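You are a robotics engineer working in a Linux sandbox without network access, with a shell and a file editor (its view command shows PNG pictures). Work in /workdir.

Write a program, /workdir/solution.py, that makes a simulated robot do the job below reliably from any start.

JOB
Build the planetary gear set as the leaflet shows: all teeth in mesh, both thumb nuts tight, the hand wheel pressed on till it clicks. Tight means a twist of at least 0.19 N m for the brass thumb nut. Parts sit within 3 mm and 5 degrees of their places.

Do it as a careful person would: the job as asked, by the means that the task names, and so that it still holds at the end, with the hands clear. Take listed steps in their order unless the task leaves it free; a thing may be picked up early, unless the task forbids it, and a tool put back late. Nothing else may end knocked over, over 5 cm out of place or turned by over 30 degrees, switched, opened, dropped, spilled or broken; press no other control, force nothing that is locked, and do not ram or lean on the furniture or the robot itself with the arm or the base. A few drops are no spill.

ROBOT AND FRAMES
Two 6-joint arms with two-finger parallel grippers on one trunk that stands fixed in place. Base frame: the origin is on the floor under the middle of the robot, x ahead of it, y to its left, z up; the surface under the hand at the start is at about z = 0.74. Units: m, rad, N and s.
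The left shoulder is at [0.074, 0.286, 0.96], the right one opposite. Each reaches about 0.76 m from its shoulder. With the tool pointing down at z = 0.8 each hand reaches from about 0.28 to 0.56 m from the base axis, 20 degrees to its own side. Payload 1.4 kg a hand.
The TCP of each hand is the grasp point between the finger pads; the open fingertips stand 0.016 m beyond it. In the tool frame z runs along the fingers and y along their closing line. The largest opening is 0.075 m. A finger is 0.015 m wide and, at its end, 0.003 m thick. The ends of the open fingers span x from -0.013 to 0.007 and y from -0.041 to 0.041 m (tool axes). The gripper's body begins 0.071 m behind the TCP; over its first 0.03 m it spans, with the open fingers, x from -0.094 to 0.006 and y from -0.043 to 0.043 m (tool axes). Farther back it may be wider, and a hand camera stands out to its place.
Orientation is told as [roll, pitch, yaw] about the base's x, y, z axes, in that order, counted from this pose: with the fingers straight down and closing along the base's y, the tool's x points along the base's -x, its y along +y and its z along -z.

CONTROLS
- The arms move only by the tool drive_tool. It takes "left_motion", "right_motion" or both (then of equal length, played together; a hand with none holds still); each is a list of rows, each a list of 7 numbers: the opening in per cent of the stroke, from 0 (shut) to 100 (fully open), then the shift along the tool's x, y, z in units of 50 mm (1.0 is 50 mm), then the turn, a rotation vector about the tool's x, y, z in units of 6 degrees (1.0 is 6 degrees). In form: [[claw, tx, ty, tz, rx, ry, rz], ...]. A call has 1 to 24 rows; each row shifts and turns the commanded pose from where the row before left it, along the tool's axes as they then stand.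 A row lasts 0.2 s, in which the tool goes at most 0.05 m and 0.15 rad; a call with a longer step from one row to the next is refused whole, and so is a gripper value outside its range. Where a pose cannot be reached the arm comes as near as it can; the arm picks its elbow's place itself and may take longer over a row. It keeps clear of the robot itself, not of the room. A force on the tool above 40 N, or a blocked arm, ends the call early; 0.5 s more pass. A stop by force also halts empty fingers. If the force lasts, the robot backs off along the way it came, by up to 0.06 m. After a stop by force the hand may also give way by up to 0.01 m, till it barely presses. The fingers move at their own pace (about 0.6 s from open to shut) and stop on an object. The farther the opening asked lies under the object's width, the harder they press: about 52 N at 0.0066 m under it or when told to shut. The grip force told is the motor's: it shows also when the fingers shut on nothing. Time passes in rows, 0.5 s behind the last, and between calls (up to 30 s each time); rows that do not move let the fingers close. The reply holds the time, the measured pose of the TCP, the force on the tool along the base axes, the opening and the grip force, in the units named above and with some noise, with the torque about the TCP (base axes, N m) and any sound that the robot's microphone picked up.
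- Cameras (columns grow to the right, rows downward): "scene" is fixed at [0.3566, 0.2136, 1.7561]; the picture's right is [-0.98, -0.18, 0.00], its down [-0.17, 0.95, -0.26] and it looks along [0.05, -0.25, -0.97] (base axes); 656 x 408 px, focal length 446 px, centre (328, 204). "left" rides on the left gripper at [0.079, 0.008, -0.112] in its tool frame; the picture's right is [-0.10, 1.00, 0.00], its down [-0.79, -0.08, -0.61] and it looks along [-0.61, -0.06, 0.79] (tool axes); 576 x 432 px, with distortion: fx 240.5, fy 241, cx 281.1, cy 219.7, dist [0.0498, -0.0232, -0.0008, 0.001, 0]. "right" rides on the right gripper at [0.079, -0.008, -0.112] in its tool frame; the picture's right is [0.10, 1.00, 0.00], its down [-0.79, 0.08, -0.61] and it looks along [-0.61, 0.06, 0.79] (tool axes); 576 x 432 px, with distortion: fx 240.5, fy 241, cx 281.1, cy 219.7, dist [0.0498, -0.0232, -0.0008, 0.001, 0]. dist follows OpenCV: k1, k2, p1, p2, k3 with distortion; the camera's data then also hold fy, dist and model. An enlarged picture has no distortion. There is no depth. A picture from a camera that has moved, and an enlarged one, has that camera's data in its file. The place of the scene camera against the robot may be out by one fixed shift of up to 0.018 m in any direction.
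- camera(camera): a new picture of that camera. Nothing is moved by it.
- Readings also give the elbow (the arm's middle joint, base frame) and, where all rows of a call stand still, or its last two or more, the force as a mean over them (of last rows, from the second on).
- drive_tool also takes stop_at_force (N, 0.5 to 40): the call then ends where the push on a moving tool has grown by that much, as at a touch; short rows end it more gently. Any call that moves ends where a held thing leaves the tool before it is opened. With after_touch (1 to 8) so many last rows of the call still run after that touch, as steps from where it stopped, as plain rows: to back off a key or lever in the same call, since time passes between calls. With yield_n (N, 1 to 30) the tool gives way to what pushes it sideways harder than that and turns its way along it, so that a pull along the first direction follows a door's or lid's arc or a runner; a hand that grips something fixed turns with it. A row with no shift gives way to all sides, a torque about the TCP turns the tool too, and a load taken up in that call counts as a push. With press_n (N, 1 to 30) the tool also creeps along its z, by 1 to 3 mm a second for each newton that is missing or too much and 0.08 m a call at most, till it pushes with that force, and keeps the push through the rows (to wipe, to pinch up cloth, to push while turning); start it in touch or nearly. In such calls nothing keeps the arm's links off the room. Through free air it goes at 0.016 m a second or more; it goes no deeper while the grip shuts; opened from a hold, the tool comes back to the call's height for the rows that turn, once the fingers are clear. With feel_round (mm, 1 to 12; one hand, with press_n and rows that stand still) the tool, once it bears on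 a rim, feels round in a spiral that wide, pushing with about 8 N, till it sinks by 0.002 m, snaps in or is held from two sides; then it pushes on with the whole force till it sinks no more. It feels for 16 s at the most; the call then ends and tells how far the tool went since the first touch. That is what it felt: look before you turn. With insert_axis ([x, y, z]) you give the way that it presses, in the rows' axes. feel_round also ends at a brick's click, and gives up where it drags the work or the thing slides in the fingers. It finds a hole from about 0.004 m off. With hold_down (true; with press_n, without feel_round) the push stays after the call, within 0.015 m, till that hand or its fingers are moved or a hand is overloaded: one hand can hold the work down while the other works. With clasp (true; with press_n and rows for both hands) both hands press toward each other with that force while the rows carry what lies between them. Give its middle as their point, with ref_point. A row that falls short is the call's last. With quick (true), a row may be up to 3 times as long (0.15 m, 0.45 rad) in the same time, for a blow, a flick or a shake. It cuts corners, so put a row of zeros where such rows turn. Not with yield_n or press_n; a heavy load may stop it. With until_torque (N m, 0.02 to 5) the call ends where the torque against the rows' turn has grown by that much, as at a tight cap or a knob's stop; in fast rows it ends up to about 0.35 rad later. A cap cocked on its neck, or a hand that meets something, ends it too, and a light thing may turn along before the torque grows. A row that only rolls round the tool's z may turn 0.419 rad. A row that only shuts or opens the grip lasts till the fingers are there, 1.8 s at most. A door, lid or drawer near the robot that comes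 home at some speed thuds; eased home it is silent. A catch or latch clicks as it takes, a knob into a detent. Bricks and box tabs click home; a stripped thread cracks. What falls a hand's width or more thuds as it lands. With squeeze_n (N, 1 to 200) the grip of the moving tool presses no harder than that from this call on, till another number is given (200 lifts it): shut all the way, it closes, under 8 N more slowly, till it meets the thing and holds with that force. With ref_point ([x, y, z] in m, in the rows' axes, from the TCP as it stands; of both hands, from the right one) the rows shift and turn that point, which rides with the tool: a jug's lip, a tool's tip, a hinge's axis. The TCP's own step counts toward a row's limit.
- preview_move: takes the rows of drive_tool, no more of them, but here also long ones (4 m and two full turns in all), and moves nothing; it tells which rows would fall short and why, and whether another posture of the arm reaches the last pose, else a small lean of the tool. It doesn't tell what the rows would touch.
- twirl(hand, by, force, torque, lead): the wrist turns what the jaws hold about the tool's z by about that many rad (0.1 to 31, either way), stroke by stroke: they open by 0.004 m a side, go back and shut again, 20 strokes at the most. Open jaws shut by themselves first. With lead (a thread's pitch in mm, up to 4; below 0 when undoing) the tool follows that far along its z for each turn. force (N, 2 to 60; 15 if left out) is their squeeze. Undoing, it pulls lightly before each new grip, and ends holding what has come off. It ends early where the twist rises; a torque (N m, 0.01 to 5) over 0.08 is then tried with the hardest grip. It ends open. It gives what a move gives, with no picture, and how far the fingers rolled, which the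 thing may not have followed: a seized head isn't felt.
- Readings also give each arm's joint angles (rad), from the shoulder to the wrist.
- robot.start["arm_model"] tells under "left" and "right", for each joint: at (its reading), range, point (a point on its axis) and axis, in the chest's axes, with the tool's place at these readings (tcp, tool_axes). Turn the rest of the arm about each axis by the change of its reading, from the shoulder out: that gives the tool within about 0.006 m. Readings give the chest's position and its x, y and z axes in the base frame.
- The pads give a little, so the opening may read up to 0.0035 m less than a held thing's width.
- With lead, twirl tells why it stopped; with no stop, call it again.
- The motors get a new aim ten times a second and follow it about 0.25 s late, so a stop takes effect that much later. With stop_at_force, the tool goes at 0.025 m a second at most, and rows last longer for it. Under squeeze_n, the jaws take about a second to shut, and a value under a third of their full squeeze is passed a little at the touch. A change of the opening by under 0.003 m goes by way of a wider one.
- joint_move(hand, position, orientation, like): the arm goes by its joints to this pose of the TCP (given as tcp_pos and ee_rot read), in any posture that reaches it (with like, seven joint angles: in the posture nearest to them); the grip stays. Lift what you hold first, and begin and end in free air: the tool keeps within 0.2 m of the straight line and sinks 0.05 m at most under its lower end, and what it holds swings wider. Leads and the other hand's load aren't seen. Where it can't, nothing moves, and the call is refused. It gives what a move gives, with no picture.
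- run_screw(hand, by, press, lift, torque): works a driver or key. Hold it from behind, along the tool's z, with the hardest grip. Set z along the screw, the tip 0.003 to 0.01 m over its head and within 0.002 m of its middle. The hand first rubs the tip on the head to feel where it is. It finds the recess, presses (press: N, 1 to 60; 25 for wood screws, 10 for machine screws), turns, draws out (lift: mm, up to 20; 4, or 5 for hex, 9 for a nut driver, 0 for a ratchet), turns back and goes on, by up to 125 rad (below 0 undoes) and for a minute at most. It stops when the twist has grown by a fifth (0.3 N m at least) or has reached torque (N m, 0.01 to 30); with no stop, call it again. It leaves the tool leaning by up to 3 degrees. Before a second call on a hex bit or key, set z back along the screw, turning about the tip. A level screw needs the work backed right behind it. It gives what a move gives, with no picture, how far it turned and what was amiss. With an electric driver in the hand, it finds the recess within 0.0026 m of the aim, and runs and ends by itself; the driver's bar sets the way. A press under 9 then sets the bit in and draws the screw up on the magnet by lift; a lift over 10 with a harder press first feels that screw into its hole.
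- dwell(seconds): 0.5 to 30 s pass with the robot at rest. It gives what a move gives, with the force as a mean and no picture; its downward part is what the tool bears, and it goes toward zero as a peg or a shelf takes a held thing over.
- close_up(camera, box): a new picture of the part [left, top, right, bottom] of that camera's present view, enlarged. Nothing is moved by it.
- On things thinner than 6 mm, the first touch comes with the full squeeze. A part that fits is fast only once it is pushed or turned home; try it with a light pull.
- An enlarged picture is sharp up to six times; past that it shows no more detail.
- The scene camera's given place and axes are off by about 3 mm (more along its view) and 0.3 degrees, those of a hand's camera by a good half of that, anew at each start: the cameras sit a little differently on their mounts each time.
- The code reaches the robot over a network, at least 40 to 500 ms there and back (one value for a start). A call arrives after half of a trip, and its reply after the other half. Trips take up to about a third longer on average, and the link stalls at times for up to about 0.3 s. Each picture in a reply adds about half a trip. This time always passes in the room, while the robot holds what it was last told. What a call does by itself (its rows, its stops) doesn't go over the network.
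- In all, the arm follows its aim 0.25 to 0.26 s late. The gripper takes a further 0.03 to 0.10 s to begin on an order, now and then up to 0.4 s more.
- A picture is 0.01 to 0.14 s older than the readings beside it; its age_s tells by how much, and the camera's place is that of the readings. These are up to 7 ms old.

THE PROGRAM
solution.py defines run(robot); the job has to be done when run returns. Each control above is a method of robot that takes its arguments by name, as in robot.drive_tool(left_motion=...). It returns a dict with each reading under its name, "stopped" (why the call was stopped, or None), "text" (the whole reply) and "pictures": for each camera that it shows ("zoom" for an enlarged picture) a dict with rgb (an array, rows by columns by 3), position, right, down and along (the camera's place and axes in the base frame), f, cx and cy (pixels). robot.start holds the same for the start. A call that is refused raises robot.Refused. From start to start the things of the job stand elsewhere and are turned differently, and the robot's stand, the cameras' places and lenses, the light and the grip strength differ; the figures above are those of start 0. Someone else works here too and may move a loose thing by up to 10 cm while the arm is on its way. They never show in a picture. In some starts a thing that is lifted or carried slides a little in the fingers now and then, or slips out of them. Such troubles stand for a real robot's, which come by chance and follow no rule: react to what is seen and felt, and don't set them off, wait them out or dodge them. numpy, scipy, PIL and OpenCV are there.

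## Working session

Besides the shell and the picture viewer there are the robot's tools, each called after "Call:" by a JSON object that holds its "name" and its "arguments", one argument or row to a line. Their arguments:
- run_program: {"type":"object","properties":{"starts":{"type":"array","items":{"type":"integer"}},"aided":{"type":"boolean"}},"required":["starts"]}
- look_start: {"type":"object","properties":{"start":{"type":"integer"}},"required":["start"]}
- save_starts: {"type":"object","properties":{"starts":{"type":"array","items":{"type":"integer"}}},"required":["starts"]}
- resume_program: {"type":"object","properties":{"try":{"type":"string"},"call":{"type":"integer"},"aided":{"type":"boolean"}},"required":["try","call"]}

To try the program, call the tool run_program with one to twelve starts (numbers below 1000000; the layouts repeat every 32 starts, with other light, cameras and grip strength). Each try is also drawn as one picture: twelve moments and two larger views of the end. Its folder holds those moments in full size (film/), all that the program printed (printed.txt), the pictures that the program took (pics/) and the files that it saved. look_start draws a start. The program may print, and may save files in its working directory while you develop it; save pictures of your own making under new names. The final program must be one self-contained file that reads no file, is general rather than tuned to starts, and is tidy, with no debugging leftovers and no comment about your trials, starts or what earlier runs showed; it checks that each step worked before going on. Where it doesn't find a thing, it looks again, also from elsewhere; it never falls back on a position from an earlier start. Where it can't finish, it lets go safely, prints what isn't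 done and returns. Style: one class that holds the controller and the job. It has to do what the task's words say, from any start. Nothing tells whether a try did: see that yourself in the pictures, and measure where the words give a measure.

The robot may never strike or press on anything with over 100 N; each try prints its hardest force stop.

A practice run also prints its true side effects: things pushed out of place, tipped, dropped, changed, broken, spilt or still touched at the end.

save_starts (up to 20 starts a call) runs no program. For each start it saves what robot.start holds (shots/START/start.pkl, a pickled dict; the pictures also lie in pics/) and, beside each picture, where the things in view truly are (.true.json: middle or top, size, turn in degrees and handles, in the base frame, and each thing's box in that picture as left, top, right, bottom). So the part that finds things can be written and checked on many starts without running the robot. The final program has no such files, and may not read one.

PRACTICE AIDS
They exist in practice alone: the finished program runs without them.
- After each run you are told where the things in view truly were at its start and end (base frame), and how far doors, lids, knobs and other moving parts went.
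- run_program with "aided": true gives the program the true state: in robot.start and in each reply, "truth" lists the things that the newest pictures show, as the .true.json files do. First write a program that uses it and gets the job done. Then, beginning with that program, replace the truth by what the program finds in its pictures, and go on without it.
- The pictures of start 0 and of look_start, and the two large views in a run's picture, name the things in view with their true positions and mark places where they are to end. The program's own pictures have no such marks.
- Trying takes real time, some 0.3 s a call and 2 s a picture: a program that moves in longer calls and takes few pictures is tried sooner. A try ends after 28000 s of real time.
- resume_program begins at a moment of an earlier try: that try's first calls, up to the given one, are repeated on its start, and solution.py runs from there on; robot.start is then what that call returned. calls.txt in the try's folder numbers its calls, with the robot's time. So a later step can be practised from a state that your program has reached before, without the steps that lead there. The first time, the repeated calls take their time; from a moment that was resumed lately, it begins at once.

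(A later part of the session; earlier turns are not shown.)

View /workdir/pics/m.png

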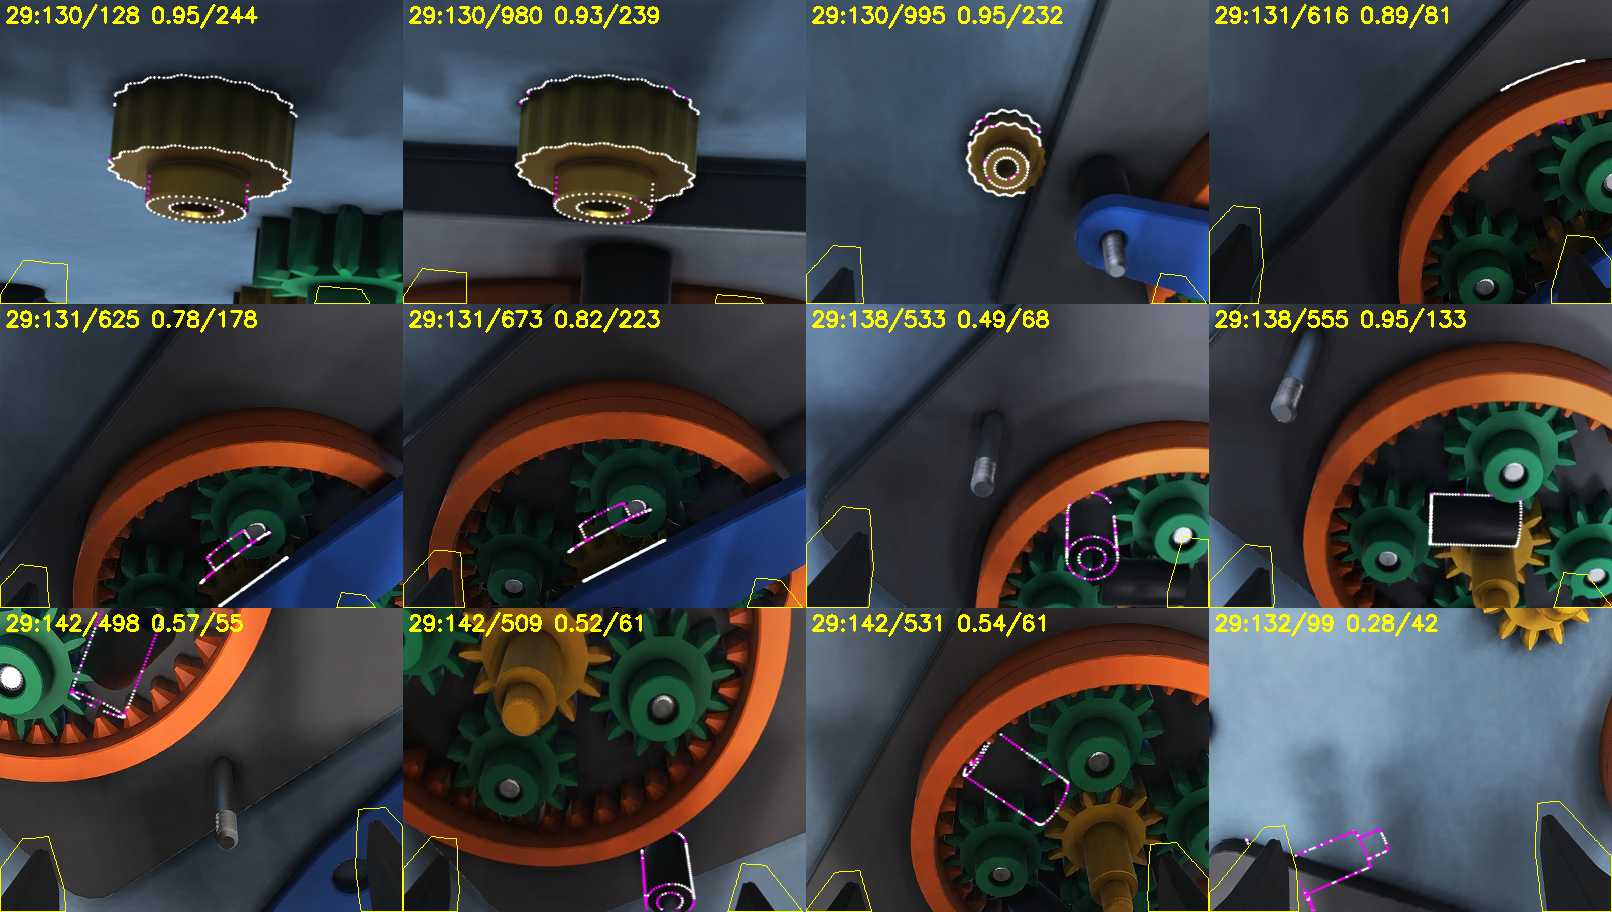

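```bash
cd /workdir; wc -l src/*.py; cat src/a_base.py
```

```text
   423 src/a_base.py
   325 src/b_vision.py
  1040 src/c_job.py
    24 src/cfg.py
   103 src/d_dev.py
  1788 src/final.py
  3703 total
"""Builds the planetary gear set.

The scene camera takes stock of the parts. Each arm is calibrated by looking at the plate, and the
plate is drawn to where the arms reach it well. Every part is then measured by the hand's camera
before it is gripped, measured again in the fingers over the plate, lowered gently and checked.
"""
import functools
import itertools
import math
from types import SimpleNamespace as Record

import cv2
import numpy as np
from scipy.optimize import least_squares

MM = 1e-3
DEG = math.pi / 180
UP = np.array([0.0, 0.0, 1.0])
TABLE = 0.74
TRANSIT = TABLE + 0.076  # hands and what they carry pass above this height
HOVER = 0.022  # the open fingers take aim from this high above a grip
PITCH = 1 * MM  # of the posts' thread
LIGHT_SQUEEZE, FULL_SQUEEZE = 12, 200  # N
TIGHT = 0.3  # N m as read: the 0.19 that is asked, the wrist's friction and a margin


# ---------------------------------------------------------------- poses

def rot(x=0.0, y=0.0, z=0.0):
    """The matrix of a rotation vector."""
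    return cv2.Rodrigues(np.array([x, y, z], float))[0]


def rotvec(R):
    v = np.array([R[2, 1] - R[1, 2], R[0, 2] - R[2, 0], R[1, 0] - R[0, 1]]) / 2
    sine = np.linalg.norm(v)
    return v if sine < 1e-9 else v * math.atan2(sine, (np.trace(R[:3, :3]) - 1) / 2) / sine


def pose(p=(0, 0, 0), R=None):
    T = np.eye(4)
    T[:3, 3] = p
    if R is not None:
        T[:3, :3] = R
    return T


def twist(x):
    return pose(x[:3], rot(*x[3:]))


def spin(angle, p=(0, 0, 0)):
    return pose(p, rot(z=angle))


def inv(T):
    return pose(-T[:3, :3].T @ T[:3, 3], T[:3, :3].T)


def apply(T, P):
    return np.asarray(P, float) @ T[:3, :3].T + T[:3, 3]


def raised(T, dz):
    return pose(dz * UP) @ T


def heading(T):
    return math.atan2(T[1, 0], T[0, 0])


def lean(T):
    return math.acos(np.clip(T[2, 2], -1, 1))


def level(T, z=None):
    """The pose set upright, at its own height or at the given one."""
    return spin(heading(T), [*T[:2, 3], T[2, 3] if z is None else z])


def wrap(angle, period=2 * math.pi):
    return (angle + period / 2) % period - period / 2


def gap(A, B):
    """The horizontal distance of two poses."""
    return float(np.linalg.norm(A[:2, 3] - B[:2, 3]))


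def turn_between(A, B):
    return float(np.linalg.norm(rotvec(A[:3, :3].T @ B[:3, :3])))


def camera_pose(picture):
    u, _, vt = np.linalg.svd(np.array([picture[k] for k in ("right", "down", "along")]).T)
    return pose(picture["position"], u @ vt)


# ---------------------------------------------------------------- arms

SHOULDER, UPPER_ARM, FOREARM, WRIST_LINK = 0.02, 0.264, 0.2523, 0.074
WRIST = np.array([-0.044, 0, -0.1663])  # in the tool frame
DOWN = np.diag([-1.0, 1, -1])
JOINT_LOW = np.array([-2.0, -1.0, 0.33, -1.15, -1.3, -1.92])
JOINT_HIGH = np.array([2.0, 1.95, 2.65, 1.7, 1.3, 1.92])
JOINT_STOPS = np.array([[-2.5, -1.5, 0.12, -1.28, -1.5, -2.04], [2.5, 2.04, 2.8, 1.76, 1.5, 2.04]])
STIFFNESS = np.array([80, 80, 80, 10, 10, 10])  # of the joints, N m/rad
# Expected sizes of an arm's errors: its base, joint zeros, sag by reach and the camera's mount.
ARM_ERRORS = np.r_[[12 * MM] * 2, 3 * MM, [0.1 * DEG] * 2, DEG, [2 * DEG] * 6, [0.02] * 3,
                   [1.5 * MM] * 3, [0.2 * DEG] * 3]


def tool_pose(p, yaw=0.0, pitch=0.0, roll=0.0):
    return pose(p, rot(z=yaw) @ rot(y=pitch) @ rot(x=roll) @ DOWN)


def forward(base, q):
    """The tool's pose for the joint angles: swing, shoulder, elbow, wrist, side tilt and roll."""
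    swing, shoulder, elbow, wrist, side, roll = q
    pitch = shoulder + elbow + wrist - math.pi
    r = SHOULDER + UPPER_ARM * math.sin(shoulder) + FOREARM * math.sin(shoulder + elbow)
    z = UPPER_ARM * math.cos(shoulder) + FOREARM * math.cos(shoulder + elbow)
    centre = rot(z=swing) @ [r - WRIST_LINK * math.sin(pitch), 0, z - WRIST_LINK * math.cos(pitch)]
    R = rot(z=swing) @ rot(y=pitch) @ rot(x=side) @ rot(z=roll) @ DOWN
    return pose(base + centre - R @ WRIST, R)


def inverse(base, T):
    """The joint angles for a pose of the tool; out of reach, those of the stretched arm."""
    x, y, z = apply(T, WRIST) - base
    swing = math.atan2(y, x)
    M = rot(z=-swing) @ T[:3, :3] @ DOWN
    pitch = math.atan2(M[0, 2], M[2, 2])
    r, z = math.hypot(x, y) - SHOULDER + WRIST_LINK * math.sin(pitch), z + WRIST_LINK * math.cos(pitch)
    cosine = (r * r + z * z - UPPER_ARM ** 2 - FOREARM ** 2) / (2 * UPPER_ARM * FOREARM)
    elbow = math.acos(max(-1, min(1, cosine)))
    shoulder = math.atan2(r, z) - math.atan2(FOREARM * math.sin(elbow), UPPER_ARM + FOREARM * math.cos(elbow))
    return np.array([swing, shoulder, elbow, pitch + math.pi - shoulder - elbow,
                     -math.asin(max(-1, min(1, M[1, 2]))), math.atan2(M[1, 0], M[1, 1])])


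def joint_errors(errors, q):
    """How far the joints truly stand from their readings."""
    hand = 0.13 * math.sin(q[1] + q[2] + q[3])
    fore = hand + FOREARM * math.sin(q[1] + q[2])
    return errors[6:12] + np.r_[0, errors[12:15] * [fore + UPPER_ARM * math.sin(q[1]), fore, hand], 0, 0]


def true_pose(base, errors, q):
    return twist(errors[:6]) @ forward(base, q + joint_errors(errors, q))


def joints_for(arm, T):
    """The readings at which the arm's tool truly stands at T."""
    q = true = inverse(arm.base, inv(twist(arm.errors[:6])) @ T)
    for _ in range(2):
        q = true - joint_errors(arm.errors, q)
    return q


def command_for(arm, T, push):
    """The command under which the tool stands at T and bears down with a force, and not sideways."""
    q = joints_for(arm, T)
    if push:
        levers = np.array([forward(arm.base, q - e)[2, 3] - forward(arm.base, q)[2, 3] for e in np.eye(6) * 1e-4]) / 1e-4
        q = q + push * levers / STIFFNESS
    return forward(arm.base, np.clip(q, *JOINT_STOPS))


def reaches(arm, T):
    q = joints_for(arm, T)
    return bool((q > JOINT_LOW).all() and (q < JOINT_HIGH).all())


def radius(arm, T):
    return float(np.linalg.norm(T[:2, 3] - arm.base[:2]))


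def to_cylinder(arm, T):
    """A tool pose as bearing, radius and height round the shoulder, with yaw, pitch and roll."""
    bearing = math.atan2(*(T[:2, 3] - arm.base[:2])[::-1])
    M = rot(z=-bearing) @ T[:3, :3] @ DOWN
    return np.array([bearing, radius(arm, T), T[2, 3], heading(M), -math.asin(M[2, 0]), math.atan2(M[2, 1], M[2, 2])])


def from_cylinder(arm, c):
    return tool_pose([*(arm.base[:2] + polar(c[1], c[0])[0]), c[2]], c[0] + c[3], c[4], c[5])


# Sections of a finger in the tool frame: z, from x, to x, thickness (mm).
FINGER = np.array([(16, -5, 7, 3), (-12, -29, 7, 8), (-35, -54, 7, 17), (-52, -90, 7, 25), (-100, -94, 7, 25)])
FINGER_TIP = np.array([7 * MM, 0, 16 * MM])
STROKE = 0.075


@functools.lru_cache
def finger_points(width):
    """Points on both fingers at this opening, in the tool frame."""
    points = []
    for z in np.r_[16:-36:-3, -40:-101:-12]:
        x0, x1, thick = (np.interp(-z, -FINGER[:, 0], FINGER[:, k]) for k in (1, 2, 3))
        points += itertools.product(np.linspace(x0, x1, int((x1 - x0) / 5) + 2),
                                    np.linspace(0, thick, int(thick / 5) + 2) + width / MM / 2, [z])
    points = np.array(points) * MM
    return np.vstack([points, points * [1, -1, 1]])


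def body_points(mount):
    """Points on the hand's camera, its stalk, the gripper's body and the wrist, in the tool frame."""
    cube = np.array(list(itertools.product(np.linspace(-1, 1, 5), repeat=3)))
    return np.vstack([apply(mount, cube * 0.016 - [0, 0, 0.01]), np.linspace(mount[:3, 3], WRIST, 24),
                      cube * [0.05, 0.043, 0.015] - [0.044, 0, 0.086], WRIST + cube * 0.05])


# ---------------------------------------------------------------- shapes (given in mm)

def polar(r, a):
    return np.c_[r * np.cos(a), r * np.sin(a)]


def toothed(n, flank):
    """The outline of n teeth, each flank given as (radius, half width) from root to tip."""
    steps = np.arange(0, len(flank) - 0.9, 0.5)
    r, w = (np.interp(steps, range(len(flank)), column) for column in zip(*flank))
    a = np.arcsin(w / r)
    r, a = np.r_[r, r[::-1], r[0]], np.r_[-a, a[::-1], math.pi / n]
    return polar(np.tile(r, n), (a + 2 * math.pi / n * np.arange(n)[:, None]).ravel())


def fluted(n, outer, depth):
    a = np.arange(8 * n) * math.pi / 4 / n
    return polar(outer - depth * (1 - np.cos(n * a)) / 2, a)


def rounded(discs, n=240):
    """The convex outline round discs (x, y, radius), in n even steps."""
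    a = np.arange(360) * DEG
    reach = [x * np.cos(a) + y * np.sin(a) + r for x, y, r in discs]
    x, y, r = np.array(discs, float)[np.argmax(reach, 0)].T
    P = np.c_[x, y] + polar(r, a)
    P = np.vstack([P, P[:1]])
    s = np.r_[0, np.cumsum(np.linalg.norm(np.diff(P, axis=0), axis=1))]
    return np.array([np.interp(np.arange(n) * s[-1] / n, s, column) for column in P.T]).T


def prism(outline, z0, z1, edges, at=(0, 0), hole=None, weight=1.0):
    """An upright solid; outline and hole are radii or polygons round its axis.

    edges names what pictures show of it: top rim, bottom rim, sides, the hole's rim and lower rim.
    """
    def loop(o):
        if np.isscalar(o):
            o = polar(o, np.linspace(0, 2 * math.pi, int(np.clip(6 * o, 24, 160)), endpoint=False))
        radii = np.interp(np.linspace(-math.pi, math.pi, 1441), np.arctan2(o[:, 1], o[:, 0]),
                          np.linalg.norm(o, axis=1), period=2 * math.pi)
        return o * MM, radii * MM

    s = Record(z0=z0 * MM, z1=z1 * MM, at=np.array(at) * MM, edges=edges, weight=weight,
               round=np.isscalar(outline), hole=None)
    s.outline, s.outer = loop(outline)
    s.radius = s.outer.max()
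    if hole is not None:
        s.hole, s.inner = loop(hole)
    return s


def loops(s, z):
    """The outline of a solid, and that of its hole, at a height."""
    return [np.c_[o + s.at, np.full(len(o), z)] for o in (s.outline, s.hole) if o is not None]


def corners(solids, T):
    return apply(T, np.vstack([loops(s, z)[0][::4] for s in solids for z in (s.z0, s.z1)]))


def inside(s, P, grow=0.0):
    """Which points lie in the solid, grown by a margin."""
    x, y = P[..., 0] - s.at[0], P[..., 1] - s.at[1]
    r, k = np.hypot(x, y), np.rint((np.arctan2(y, x) / math.pi + 1) * 720).astype(int)
    hit = (r < s.outer[k] + grow) & (P[..., 2] > s.z0 - grow) & (P[..., 2] < s.z1 + grow)
    return hit if s.hole is None else hit & (r > s.inner[k] - grow)


def blocked(solids, P, eye, grow=-0.12 * MM):
    """Which of the lines from the points P to the eye pass through the solids."""
    D = eye - P
    dz = np.where(np.abs(D[:, 2]) < 1e-7, 1e-7, D[:, 2])
    a = (D[:, :2] ** 2).sum(1) + 1e-12
    result = np.zeros(len(P), bool)
    for s in solids:
        Q = P[:, :2] - s.at
        b = (Q * D[:, :2]).sum(1)
        half = np.sqrt(np.maximum(b * b - a * ((Q * Q).sum(1) - (s.radius + grow) ** 2), 0))
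        low, high = (s.z0 - grow - P[:, 2]) / dz, (s.z1 + grow - P[:, 2]) / dz
        t0 = np.maximum(np.maximum(np.minimum(low, high), (-b - half) / a), 0)
        t1 = np.minimum(np.minimum(np.maximum(low, high), (-b + half) / a), 1)
        i = np.flatnonzero((t1 > t0) & ~result)
        t = t0[i, None] + (t1 - t0)[i, None] * np.linspace(0.002, 0.998, 16)
        result[i] = inside(s, P[i, None] + t[..., None] * D[i, None], grow).any(1)
    return result


def contour(solids, eye):
    """Points, tangents and weights along the edges that the solids may show to the eye."""
    out = []
    for s in solids:
        for key, loop, z in (("t", s.outline, s.z1), ("b", s.outline, s.z0),
                             ("h", s.hole, s.z1), ("l", s.hole, s.z0)):
            if key in s.edges:
                t = np.roll(loop, -1, 0) - np.roll(loop, 1, 0)
                t /= np.linalg.norm(t, axis=1)[:, None]
                out.append(np.c_[loop + s.at, np.full(len(t), z), t, np.tile([0, s.weight], (len(t), 1))])
        if "s" in s.edges:
            d = eye[:2] - s.at
            side = math.acos(min(1, s.radius / np.linalg.norm(d)))
            z = np.linspace(s.z0, s.z1, round((s.z1 - s.z0) / MM) + 2)[1:-1]
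            for xy in s.at + polar(s.radius, math.atan2(d[1], d[0]) + np.array([side, -side])):
                out.append(np.c_[np.tile(xy, (len(z), 1)), z, np.tile([0, 0, 1, s.weight], (len(z), 1))])
    out = np.vstack(out)
    return out[:, :3], out[:, 3:6], out[:, 6]


# ---------------------------------------------------------------- the kit

def kind(name, solids, colour, period, handles, seats=(), entry=0, outline=None, proud=0, rests=(0,), steady=20, belt=None):
    """A kind of part; lengths in mm, angles in degrees.

    period: the turn after which it looks the same (0 for a round part)
    handles: (x, y, heading, height of the finger tips, width) for each way to grip it
    seats: (x, y, z) of its places on the plate; entry: how far above them it meets other parts
    outline: the solid whose outline is sought from above
    proud: how far above its place it rests till it is screwed or pressed home
    rests: the leans at which it can lie; steady: the lean from which it falls safely upright
    belt: the height of its widest part, by which it can be gripped however it lies
    """
    return Record(name=name, solids=solids, colour=colour, period=period * DEG, entry=entry * MM, proud=proud * MM,
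                  handles=[(spin(a * DEG, [x * MM, y * MM, z * MM]), w * MM) for x, y, a, z, w in handles],
                  seats=[pose(np.array(s) * MM) for s in seats], outline=outline or solids[0],
                  height=max(s.z1 for s in solids), radius=solids[0].radius,
                  rests=rests, steady=steady, belt=belt and belt * MM)


PINS = [(x, y) for x in (-25.46, 25.46) for y in (-25.46, 25.46)]
POSTS = [(-86, 0), (86, 0)]
TEETH = [prism(toothed(12, [(14.4, 2.4), (17, 2.27), (18.7, 1.72), (20.4, 0.7)]), 1.5, 10, "b"),
         prism(toothed(12, [(14.4, 1.2), (17, 1.06), (18.7, 0.85), (20.3, 0.4)]), 0, 12.5, "t")]
SLAB = rounded([(x, y, 14) for x in (-89.8, 89.8) for y in (-61.7, 61.7)])

PLATE = kind("plate", [prism(SLAB, 0, 11.1, "t", weight=2), prism(SLAB, 0, 1, "b", weight=0.4),
                       prism(3.9, 12, 21.9, "tbs")]
             + [prism(3.9, 12, 32.9, "tbs", at) for at in PINS]
             + [prism(2.9, 12, 60, "bs", at, weight=0.5) for at in POSTS],
             "solid", 180, [(x, y, a, z, 7.8) for a in range(0, 360, 20)
                           for x, y, z in [(0, 0, 14)] + [(*at, 20) for at in PINS]])
SUN = kind("sun gear", TEETH + [prism(7.45, 12, 38.7, "tbs"), prism(4.4, 38.7, 47.6, "tbs")], "yellow", 30,
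           [(0, 0, a, 22, 15) for a in (0, 15)], [(0, 0, 12)], 10, prism(17.5, 0, 12.5, ""),
           rests=(0, 113), steady=42, belt=6)
PLANET = kind("planet gear", TEETH + [prism(8.95, 12, 24, "tbsh", hole=4.17)], "green", 30,
              [(0, 0, a, 15, 18) for a in (0, 15)], [(*at, 12) for at in PINS], 21, prism(17.5, 0, 12.5, ""),
              rests=(0, 90, 132, 180), steady=53, belt=6)
RING = kind("ring gear", [prism(65, 0, 21.5, "tbsh", hole=57.3),
                          prism(60, 0.3, 10, "l", hole=toothed(36, [(51.7, 4.0), (54, 3.0), (57.2, 1.4)]), weight=0.5),
                          prism(60, 0, 11.9, "h", hole=toothed(36, [(51.6, 4.06), (54, 3.5), (57.2, 3.1)]), weight=0.5)],
            "warm", 10, [(0, y, 0, 14.5, 7.7) for y in (-61.2, 61.2)], [(0, 0, 12)], 13,
            prism(65, 0, 22, "", hole=54))
SLEEVE = kind("spacer sleeve", [prism(7.85, 0, 27.7, "tbsh", hole=4.12)], "black", 0,
              [(0, 0, 0, 15, 16)], [(*at, 12) for at in POSTS], 49, prism(7.85, 8, 20, ""),
              rests=(0, 90), belt=14)
BRIDGE = kind("bridge", [prism(rounded([(86, 0, 10.6), (-86, 0, 10.6), (0, 0, 16.6)]), 0, 8.1, "tbh", hole=7.9)],
              "blue", 180, [(x, 0, 0, 1.5, 33.6 - abs(x) / 8) for x in (0, -25, 25)], [(0, 0, 40)], 21)
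HOOK = kind("bridge", BRIDGE.solids, "blue", 180, [(0, 0, a, 3, 0) for a in range(0, 360, 15)])  # by its hole
NUT = kind("thumb nut", [prism(fluted(18, 12.8, 0.75), 4.9, 14, "tbh", hole=3.75),
                         prism(6.9, 0, 4.85, "bsl", hole=3.75)], "brass", 20,
           [(0, 0, 0, 4, 26)], [(*at, 48) for at in POSTS], 13, prism(12.5, 6, 14, ""), 6,
           rests=(0, 90, 180), steady=22, belt=9.5)
WHEEL = kind("hand wheel", [prism(fluted(14, 21.1, 1.8), 0, 16, "tb"), prism(5.3, 0, 1, "b", weight=2)], "red", 360 / 14,
             [(0, 0, 0, 4, 42)], [(0, 0, 50.3)], 9, prism(20, 0, 16, ""), 5,
             rests=(0, 90, 180), steady=50, belt=8)
NUT_OPENING = 0.036
STEP = math.tau / 46  # of a stroke round a nut
LEAFLET_ORDER = [SUN, PLANET, RING, SLEEVE, BRIDGE, NUT, WHEEL]
TILTS = (-30, -20, 0, 10, 20, 30, 40, 45, 50, 55)  # degrees by which the fingers may lean
TURNING_TILTS = (-35, -28, -20, -10, 0, 10, 20, 30, 40, 45, 50)


def plate_with(parts):
    """The plate and the parts on it as one kind. What may turn or shift in its place only hides the rest."""
    solids = list(PLATE.solids)
    for part in parts:
        turn = rot(z=heading(part.pose))[:2, :2].T / MM
        x, y, z = part.pose[:3, 3] / MM
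        for s in part.kind.solids:
            firm = part.kind is BRIDGE or (s.round and part.kind is not RING)
            solids.append(prism(s.outline @ turn, z + s.z0 / MM, z + s.z1 / MM, s.edges if firm else "", (x, y),
                                None if s.hole is None else s.hole @ turn))
    return Record(**{**vars(PLATE), "solids": solids})


def resting(k, T, floor=TABLE):
    """The pose raised or lowered till the part's lowest point is at this height."""
    return raised(T, floor - corners(k.solids, T)[:, 2].min())


def outlook(k, grip, tilt):
    """How much is left to do when a part that is held so is let go with the fingers at this tilt."""
    angle = lean(tool_pose([0, 0, 0], pitch=-tilt * DEG) @ grip) / DEG
    angle = min(angle, 180 - angle) if k is SLEEVE else angle
    return angle / 8 if angle < k.steady else min(15 + rest / 4 + ((angle - rest) / 5) ** 2 for rest in k.rests)


def turns(k):
    """The turns that leave a part of this kind as it looks."""
    step = k.period or 15 * DEG
    return [spin(a) for a in np.arange(0, 2 * math.pi - step / 2, step)]


def grasp(handle, tilt):
    """The tool's pose for a handle, leaning about the fingers' closing line."""
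    T = tool_pose([0, 0, 0], pitch=-tilt)
    tip = np.array([np.interp(tilt / DEG, [-30, 0, 45, 55], [-8, -7, 0, -3]), 0, 12 * math.sin(max(0, -tilt))]) * MM
    return handle @ pose(tip - apply(T, FINGER_TIP)) @ T
```

```bash
cd /workdir; cat src/b_vision.py
```

```text
# ---------------------------------------------------------------- pictures

MAT_COLOUR = np.log([146, 176, 193]).astype(np.float32)


def pixel(view, P):
    """Where points of the base frame lie in a view."""
    X = apply(inv(view.pose), P)
    return X[..., :2] / np.maximum(X[..., 2:], 1e-3) * view.f + view.centre


def sample(image, uv, border=cv2.BORDER_REPLICATE):
    uv = np.clip(uv, -1e4, 1e4).astype(np.float32)
    return cv2.remap(image, uv[..., 0], uv[..., 1], cv2.INTER_LINEAR, borderMode=border)


def make_view(picture, T, cast):
    """A picture taken from the pose T, freed of its camera's colour cast."""
    rgb = picture["rgb"].astype(np.float32)
    return Record(pose=T, f=picture["f"], centre=np.array([picture["cx"], picture["cy"]]) - 0.5,
                  size=np.array(rgb.shape[1::-1]), clear=np.ones(rgb.shape[:2], np.float32), masks={},
                  tone=cv2.GaussianBlur(np.sqrt(rgb + 8) * 14, (0, 0), 0.7),
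                  log=np.log(cv2.GaussianBlur(rgb, (0, 0), 0.7) + 6) - cast)


def colour_cast(view):
    """How the mat, which is the commonest light blue on the table, differs from its usual colour."""
    x, y = np.meshgrid(np.arange(0.32, 0.64, 0.003), np.arange(-0.3, 0.45, 0.003))
    uv = pixel(view, np.dstack([x, y, np.full_like(x, TABLE)]))
    colours = sample(view.log, uv)[sample(view.clear, uv, cv2.BORDER_CONSTANT) > 0.5]
    r, g, b = colours.T
    colours = colours[(b - r > 0.03) & (b - r < 0.65) & (b - g < 0.3) & (b - g > -0.05)]
    if len(colours) < 200:
        raise RuntimeError("the mat is not in view")
    return np.median(colours[colours[:, 1] >= np.median(colours[:, 1])], axis=0) - MAT_COLOUR


def darkness(view):
    """How much darker each pixel is than the ground round it, in patches as narrow as a sleeve."""
    side = int(0.032 * view.f * max(0.5, -view.pose[2, 2]) / (view.pose[2, 3] - TABLE))
    light = cv2.GaussianBlur(view.log[..., 1], (0, 0), 0.5 + side / 80)
    return cv2.morphologyEx(light, cv2.MORPH_BLACKHAT, np.ones((side | 1,) * 2, np.uint8))


def colour_mask(view, colour):
    """From -1 to 1: how surely each pixel has this colour; 0 where the fingers hide it."""
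    if colour not in view.masks:
        r, g, b = cv2.split(view.log)
        light = g - MAT_COLOUR[1]
        warm = np.minimum(np.maximum(r, g - 0.15) - b - 0.22, 0.25 - (g - r))
        terms = {"green": lambda: (g - r - 0.35, 2 * (g - b - 0.04)),
                 "blue": lambda: (b - r - 0.62, 2 * (b - g - 0.26)),
                 "warm": lambda: (warm,),
                 "yellow": lambda: (warm, 0.68 - (r - g)),
                 "brass": lambda: (np.maximum(warm, np.minimum(0.15 - (b - r), 2 * (light - 0.1))), 0.68 - (r - g)),
                 "red": lambda: (warm, r - g - 0.55),
                 "dark": lambda: (np.maximum(np.minimum(2 * (0.29 - (b - r)), -0.6 - light), -1.1 - light),
                                  2 * (0.42 - np.abs(b - r - 0.12)), 0.33 - (g - r)),
                 "black": lambda: (0.15 * colour_mask(view, "dark"), darkness(view) - 0.35),
                 "solid": lambda: (-0.15 * colour_mask(view, "mat"),),
                 "mat": lambda: (2 * (b - r - 0.165), 2 * (g - r - 0.07), 0.66 - (b - r), b - g + 0.06, light + 1.5)}
        view.masks[colour] = np.clip(np.minimum.reduce(terms[colour]()) / 0.15, -1, 1) * view.clear
    return view.masks[colour]


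def silhouette(view, solids, T, shrink):
    """The solids' shadow in a view that is shrunk by a whole factor."""
    image = np.zeros(view.size[::-1] // shrink, np.uint8)
    for s in solids:
        ends = pixel(view, apply(T, [[*s.at, s.z0], [*s.at, s.z1]]))
        for z in np.linspace(s.z0, s.z1, 2 + min(30, int(np.linalg.norm(ends[1] - ends[0]) / shrink / 1.5))):
            uv = [np.clip(pixel(view, apply(T, o)), -1e4, 1e4) for o in loops(s, z)]
            cv2.fillPoly(image, [np.int32(((o + 0.5) / shrink - 0.5) * 16) for o in uv], 1, shift=4)
    return image


def search(view, k, poses, reach, sigma):
    """The poses, best first, each moved across the view by up to reach till its shadow matches the part's colour.

    Their distance is the likeliest one for a place whose errors are sigma.
    """
    eye = view.pose[:3, 3]
    scale = view.f / np.linalg.norm(poses[0][:3, 3] - eye)
    shrink = max(1, int(0.45 * MM * scale))
    w, h = view.size // shrink
    mask = cv2.resize(colour_mask(view, k.colour)[:h * shrink, :w * shrink], (w, h), interpolation=cv2.INTER_AREA)
    pad, rim = int(reach * scale / shrink) + 1, 2 * int(0.08 * k.radius * scale / shrink) + 3
    mask = cv2.copyMakeBorder(mask, pad, pad, pad, pad, cv2.BORDER_CONSTANT, value=0)
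    found = [(-math.inf, poses[0])]
    for T in poses:
        shadow = silhouette(view, k.solids, T, shrink)
        wider = cv2.dilate(shadow, np.ones((rim, rim), np.uint8))
        x, y, w, h = cv2.boundingRect(wider)
        if w:
            template = (np.float32(2) * shadow - wider)[y:y + h, x:x + w]
            scores = cv2.matchTemplate(mask[y:y + h + 2 * pad, x:x + w + 2 * pad], template, cv2.TM_CCORR)
            _, score, _, peak = cv2.minMaxLoc(scores)
            uv = pixel(view, T[:3, 3]) + (np.array(peak) - pad) * shrink
            ray = view.pose[:3, :3] @ np.r_[(uv - view.centre) / view.f, 1]
            weighted = ray / np.square(sigma[:3])
            found.append((score, pose(eye + ray * (weighted @ (T[:3, 3] - eye)) / (weighted @ ray), T[:3, :3])))
    return [T for _, T in sorted(found, key=lambda f: -f[0])]


def measure(view, solids, T, reach, mask=None, others=()):
    """Finds the solids' edges in a view, within reach of where the pose T puts them.

    With a mask, only the outer outline is sought, as the border of that mask.
    others are the things that may hide the edges.
    """
    eye = apply(inv(T), view.pose[:3, 3])
    P, tangent, weight = contour(solids, eye)
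    uv = pixel(view, apply(T, P))
    keep = (uv > 3).all(1) & (uv < view.size - 4).all(1) & (sample(view.clear, uv[None])[0] > 0.99)
    keep &= ~blocked(solids, P, eye)
    for other in others:
        into = inv(other.pose) @ T
        keep &= ~blocked(other.kind.solids, apply(into, P), apply(into, eye), 0.5 * MM)
    normal = np.cross(tangent, eye - P)
    normal /= np.linalg.norm(normal, axis=1)[:, None] + 1e-12
    if mask is not None:
        left, right = (blocked(solids, eye + 2 * (P + side * 0.4 * MM * normal - eye), eye, 0) for side in (1, -1))
        keep &= left != right
        normal[left] *= -1
    if not keep.any():
        return None
    P, uv, normal, weight = P[keep], uv[keep], normal[keep], weight[keep]
    along = pixel(view, apply(T, P + 1e-4 * tangent[keep])) - uv
    across = along[:, ::-1] * [-1, 1] / (np.linalg.norm(along, axis=1)[:, None] + 1e-12)
    outward = ((pixel(view, apply(T, P + 1e-4 * normal)) - uv) * across).sum(1)
    across *= np.sign(outward)[:, None]
    scale = np.abs(outward) / 1e-4 + 1e-9
    span = max(2.0, reach * np.median(scale))
    s = np.arange(-round(2 * span) - 3, round(2 * span) + 4) / 2
    lines = uv[:, None] + s[:, None] * across[:, None]
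    if mask is None:
        profile = sum(sample(view.tone, lines + k * across[:, None, ::-1] * [1, -1]) for k in (-1, 0, 1)) / 3
        slope = (np.linalg.norm(profile[:, 2:] - profile[:, :-2], axis=2) - 1.2) / 6
    else:
        profile = sample(mask, lines)
        slope = (profile[:, :-2] - profile[:, 2:]) * (np.abs(profile[:, :-2] + profile[:, 2:]) < 1.6) * 3
    s, rows = s[2:-2], np.arange(len(P))
    before, here, after = slope[:, :-2], slope[:, 1:-1], slope[:, 2:]
    peaks = np.sqrt(np.maximum(here, 0)) * (here >= before) * (here > after) * np.exp(-(s / span) ** 2)
    k = peaks.argmax(1)
    a, b, c = before[rows, k], here[rows, k], after[rows, k]
    offset = s[k] + np.clip((a - c) / np.minimum(a - 2 * b + c, -1e-6), -1, 1) / 4
    return Record(P=P, uv=uv, normal=normal, miss=offset / scale, scale=scale, weight=weight,
                  found=np.clip(b, 0, 1) * (peaks[rows, k] > 0))


def fit(view, k, guess, sigma, others=(), start=None, coarse=(3, 2, 1), fine=(0.7, 0.5, 0.4)):
    """The pose of a part that best matches the view and a guess whose errors are sigma (mm, degrees).

    The outline of its colour is matched within the coarse reaches, then all its edges within the
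    fine ones (mm). The result tells what share of the edges was found in place, and how many.
    """
    axes = np.kron(np.eye(2), guess[:3, :3])
    stiffness = axes.T @ np.diag(1 / (np.array(sigma) * np.repeat([MM, DEG], 3)) ** 2) @ axes
    T = guess if start is None else start
    for reach, mask in [(r, colour_mask(view, k.colour)) for r in coarse] + [(r, None) for r in fine]:
        m = measure(view, k.solids, T, reach * MM, mask, others)
        if m is None:
            good, weight = np.zeros(1), np.ones(1)
            continue
        J = np.c_[m.normal, np.cross(m.P, m.normal)]
        noise = np.hypot(0.1 * MM, 0.35 / m.scale)
        back = inv(T) @ guess
        back = np.r_[back[:3, 3], rotvec(back)]
        x = np.zeros(6)
        for _ in range(5):
            error = (m.miss - J @ x) / np.maximum(0.6 * reach * MM, 2 * noise)
            w = m.weight * m.found / (1 + error ** 2) ** 2 / noise ** 2 / 8
            x = np.linalg.solve(J.T @ (J * w[:, None]) + stiffness, J.T @ (w * m.miss) + stiffness @ back)
        T = T @ twist(x)
        good, weight = (np.abs(m.miss - J @ x) < 2.2 * noise) & (m.found > 0.1), m.weight
    return Record(kind=k, pose=T, share=float(good @ weight / weight.sum()), count=int(good.sum()), shown=len(good))


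def merit(seen):
    return seen.share * math.sqrt(seen.count)


def find(view, thing, sigma, reach, others=()):
    """Fits a thing that may lie as far as reach from its pose, and be turned a little."""
    k, start = thing.kind, thing.pose
    angles = np.arange(-4, 4) * min(k.period / 8, 3.75 * DEG) if k.period else [0]
    for span in (reach, 4 * MM):
        start = search(view, k, [pose(start[:3, 3], thing.pose[:3, :3]) @ spin(a) for a in angles], span, sigma)[0]
    guess = pose(thing.pose[:3, 3], start[:3, :3])
    ways = [(guess, start, (3, 2, 1), ())] if k.radius < 0.05 else \
        [(guess, start, (8, 5, 3, 2, 1), wide) for wide in ((), (4, 3, 2, 1.2))]
    ways += [(thing.pose, thing.pose, (), wide) for wide in ((1.2,), (3, 2, 1.2))]
    fits = [fit(view, k, guess, sigma, others, start, coarse, wide + (0.7, 0.5, 0.4))
            for guess, start, coarse, wide in ways]
    return max(fits, key=lambda seen: merit(seen) / (1 + (gap(seen.pose, thing.pose) / MM / sigma[0] / 4) ** 2))


def find_fallen(view, part, reach, others, last):
    """Fits a part that may lie any way up, on the table or on the other things. Ties go to its last known pose."""
    def likelihood(seen):
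        lift = (resting(k, seen.pose, floor) - seen.pose)[2, 3] / MM
        return merit(seen) * (1 + 0.08 * last[:2, 2] @ seen.pose[:2, 2]) / (1 + (lift / slack / 4) ** 2)

    k, middle = part.kind, pose(part.kind.height / 2 * UP)
    upright = level(part.pose @ middle)
    below = lookup(heights(others, TABLE), apply(upright, np.c_[polar(k.radius * np.linspace(0, 1, 60), np.arange(60)), np.zeros(60)]))
    floor, slack = np.percentile(below, 60), 1.5 if below.max() < TABLE + MM else 6
    leans = [a * DEG for a in range(15, 180, 15) if a <= max(k.rests) + 30]
    tips = [(0, 0)] + [(math.pi, 0)] * (180 in k.rests) + [tip for a in leans for tip in polar(a, np.arange(16) * math.pi / 8)]
    poses = [resting(k, upright @ pose(R=rot(*tip)) @ inv(middle), floor) for tip in tips]
    sigma = (8, 8, slack, 6, 6, 6)
    starts = search(view, k, poses, reach, sigma)
    starts = starts[:14] + [T for T in starts[14:] if math.sin(lean(T)) < 0.01] + [last]
    return max((find(view, Record(kind=k, pose=T), sigma, 4 * MM, others) for T in starts), key=likelihood)


# ---------------------------------------------------------------- maps of the table

CELL = 1.5 * MM
MAP_ORIGIN = np.array([0.05, -0.66])
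MAP_SHAPE = 880, 540
MAP_POINTS = np.dstack(np.meshgrid(*(np.arange(n) for n in MAP_SHAPE[::-1]))) * CELL + MAP_ORIGIN
STAND = np.where((MAP_POINTS[..., 0] < 0.168) & (np.abs(MAP_POINTS[..., 1]) < 0.44), 0.885, 0)  # bears the arms


def cell(P):
    return (np.asarray(P)[..., :2] - MAP_ORIGIN) / CELL


def lookup(image, P):
    column, row = np.moveaxis(np.clip(np.rint(cell(P)).astype(int), 0, np.array(MAP_SHAPE[::-1]) - 1), -1, 0)
    return image[row, column]


def disc(r):
    n = 2 * round(r / CELL) + 1
    return cv2.getStructuringElement(cv2.MORPH_ELLIPSE, (n, n))


def draw(image, polygons, value=1):
    cv2.fillPoly(image, [np.int32(cell(P) * 16) for P in polygons], value, shift=4)
    return image


def footprints(things):
    """The map of what the things cover."""
    image = np.zeros(MAP_SHAPE, np.uint8)
    for t in things:
        draw(image, [apply(t.pose, loops(t.kind.solids[0], 0)[0])])
    return image


def heights(things, floor):
    """The map of how high the things stand."""
    image = np.full(MAP_SHAPE, floor, np.float32)
    tops = [[apply(t.pose, o) for o in loops(s, s.z1)] for t in things for s in t.kind.solids]
    for top in sorted(tops, key=lambda top: top[0][:, 2].max()):
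        draw(image, top, float(top[0][:, 2].max()))
    return image


def distances(covered):
    """The map of the distance to what is covered."""
    return cv2.distanceTransform(np.uint8(covered == 0), cv2.DIST_L2, 5) * CELL


def clearance(space, k, T):
    """The least room that a part at T has on a map of distances."""
    P = corners(k.solids[:1], T)
    return lookup(space, np.vstack([P, (P + P.mean(0)) / 2, P.mean(0)])).min()


def overhead(views, colour, z):
    """The map of where the views show a colour, taking it to lie at the height z."""
    total = 0
    for view in views:
        lens = np.array([[view.f, 0, view.centre[0]], [0, view.f, view.centre[1]], [0, 0, 1]])
        plane = np.array([[CELL, 0, MAP_ORIGIN[0]], [0, CELL, MAP_ORIGIN[1]], [0, 0, z], [0, 0, 1]])
        total = total + cv2.warpPerspective(colour_mask(view, colour), lens @ inv(view.pose)[:3] @ plane,
                                            MAP_SHAPE[::-1], flags=cv2.INTER_LINEAR | cv2.WARP_INVERSE_MAP)
    return np.uint8(total > 0)


def spot(views, k, ground):
    """Where patches of this kind's colour and shape lie amid the ground, with a score for each."""
    colour = "dark" if k is SLEEVE else k.colour
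    mask = overhead(views, colour, TABLE + k.outline.z0) & overhead(views, colour, TABLE + k.outline.z1)
    if k is SLEEVE:
        _, labels, boxes, _ = cv2.connectedComponentsWithStats(mask)
        mask *= (boxes[:, 2:4].max(1) * CELL < 0.08)[labels]
    shrink = 1 if k.outline.round else 4
    mask, ground = (cv2.resize(np.float32(m), None, fx=1 / shrink, fy=1 / shrink, interpolation=cv2.INTER_AREA)
                    for m in (mask, ground))
    step = CELL * shrink
    half = int((k.radius + 0.016) / step)
    best, angles = np.zeros_like(mask), np.zeros_like(mask)
    for angle in [0.0] if k.outline.round else np.arange(0, math.pi, 3 * DEG):
        outline = [np.int32((apply(spin(angle), o)[:, :2] / step + half) * 16) for o in loops(k.outline, 0)]
        shape = cv2.fillPoly(np.zeros((2 * half + 1,) * 2, np.float32), outline, 1, shift=4)
        rim = cv2.dilate(shape, disc(0.012 / shrink)) - cv2.dilate(shape, disc(0.003 / shrink))
        score = cv2.filter2D(mask, -1, shape / shape.sum() - rim / rim.sum())
        score *= np.clip(cv2.filter2D(ground, -1, rim / rim.sum()) / 0.45, 0, 1)
        angles[score > best] = angle
        best = np.maximum(best, score)
    found = []
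    while len(found) < 8 and best.max() > 0.45:
        _, score, _, peak = cv2.minMaxLoc(best)
        near = cv2.circle(np.zeros(best.shape, np.uint8), peak, int(1.7 * k.radius / step), 1, -1) > 0
        middle = np.argwhere(near & (best > score - 0.03)).mean(0)[::-1]
        place = MAP_ORIGIN + ((middle + 0.5) * shrink - 0.5) * CELL
        found.append(Record(kind=k, score=score, pose=spin(angles[peak[::-1]], [*place, TABLE])))
        best[near] = 0
    return found



def newcomers(k, before, now):
    """The patches of a small part's colour that a map shows and an earlier one does not, scored by their size."""
    fresh = cv2.morphologyEx(np.uint8(now > cv2.dilate(before, disc(0.002))), cv2.MORPH_OPEN, disc(0.003))
    _, _, boxes, middles = cv2.connectedComponentsWithStats(fresh)
    sizes = boxes[:, 4] * CELL ** 2 / (2 * k.radius * k.height)
    return [Record(kind=k, pose=pose([*(MAP_ORIGIN + middle * CELL), TABLE]), score=min(1, 1.5 * size, 4 / size))
            for size, middle in zip(sizes[1:], middles[1:])]
```

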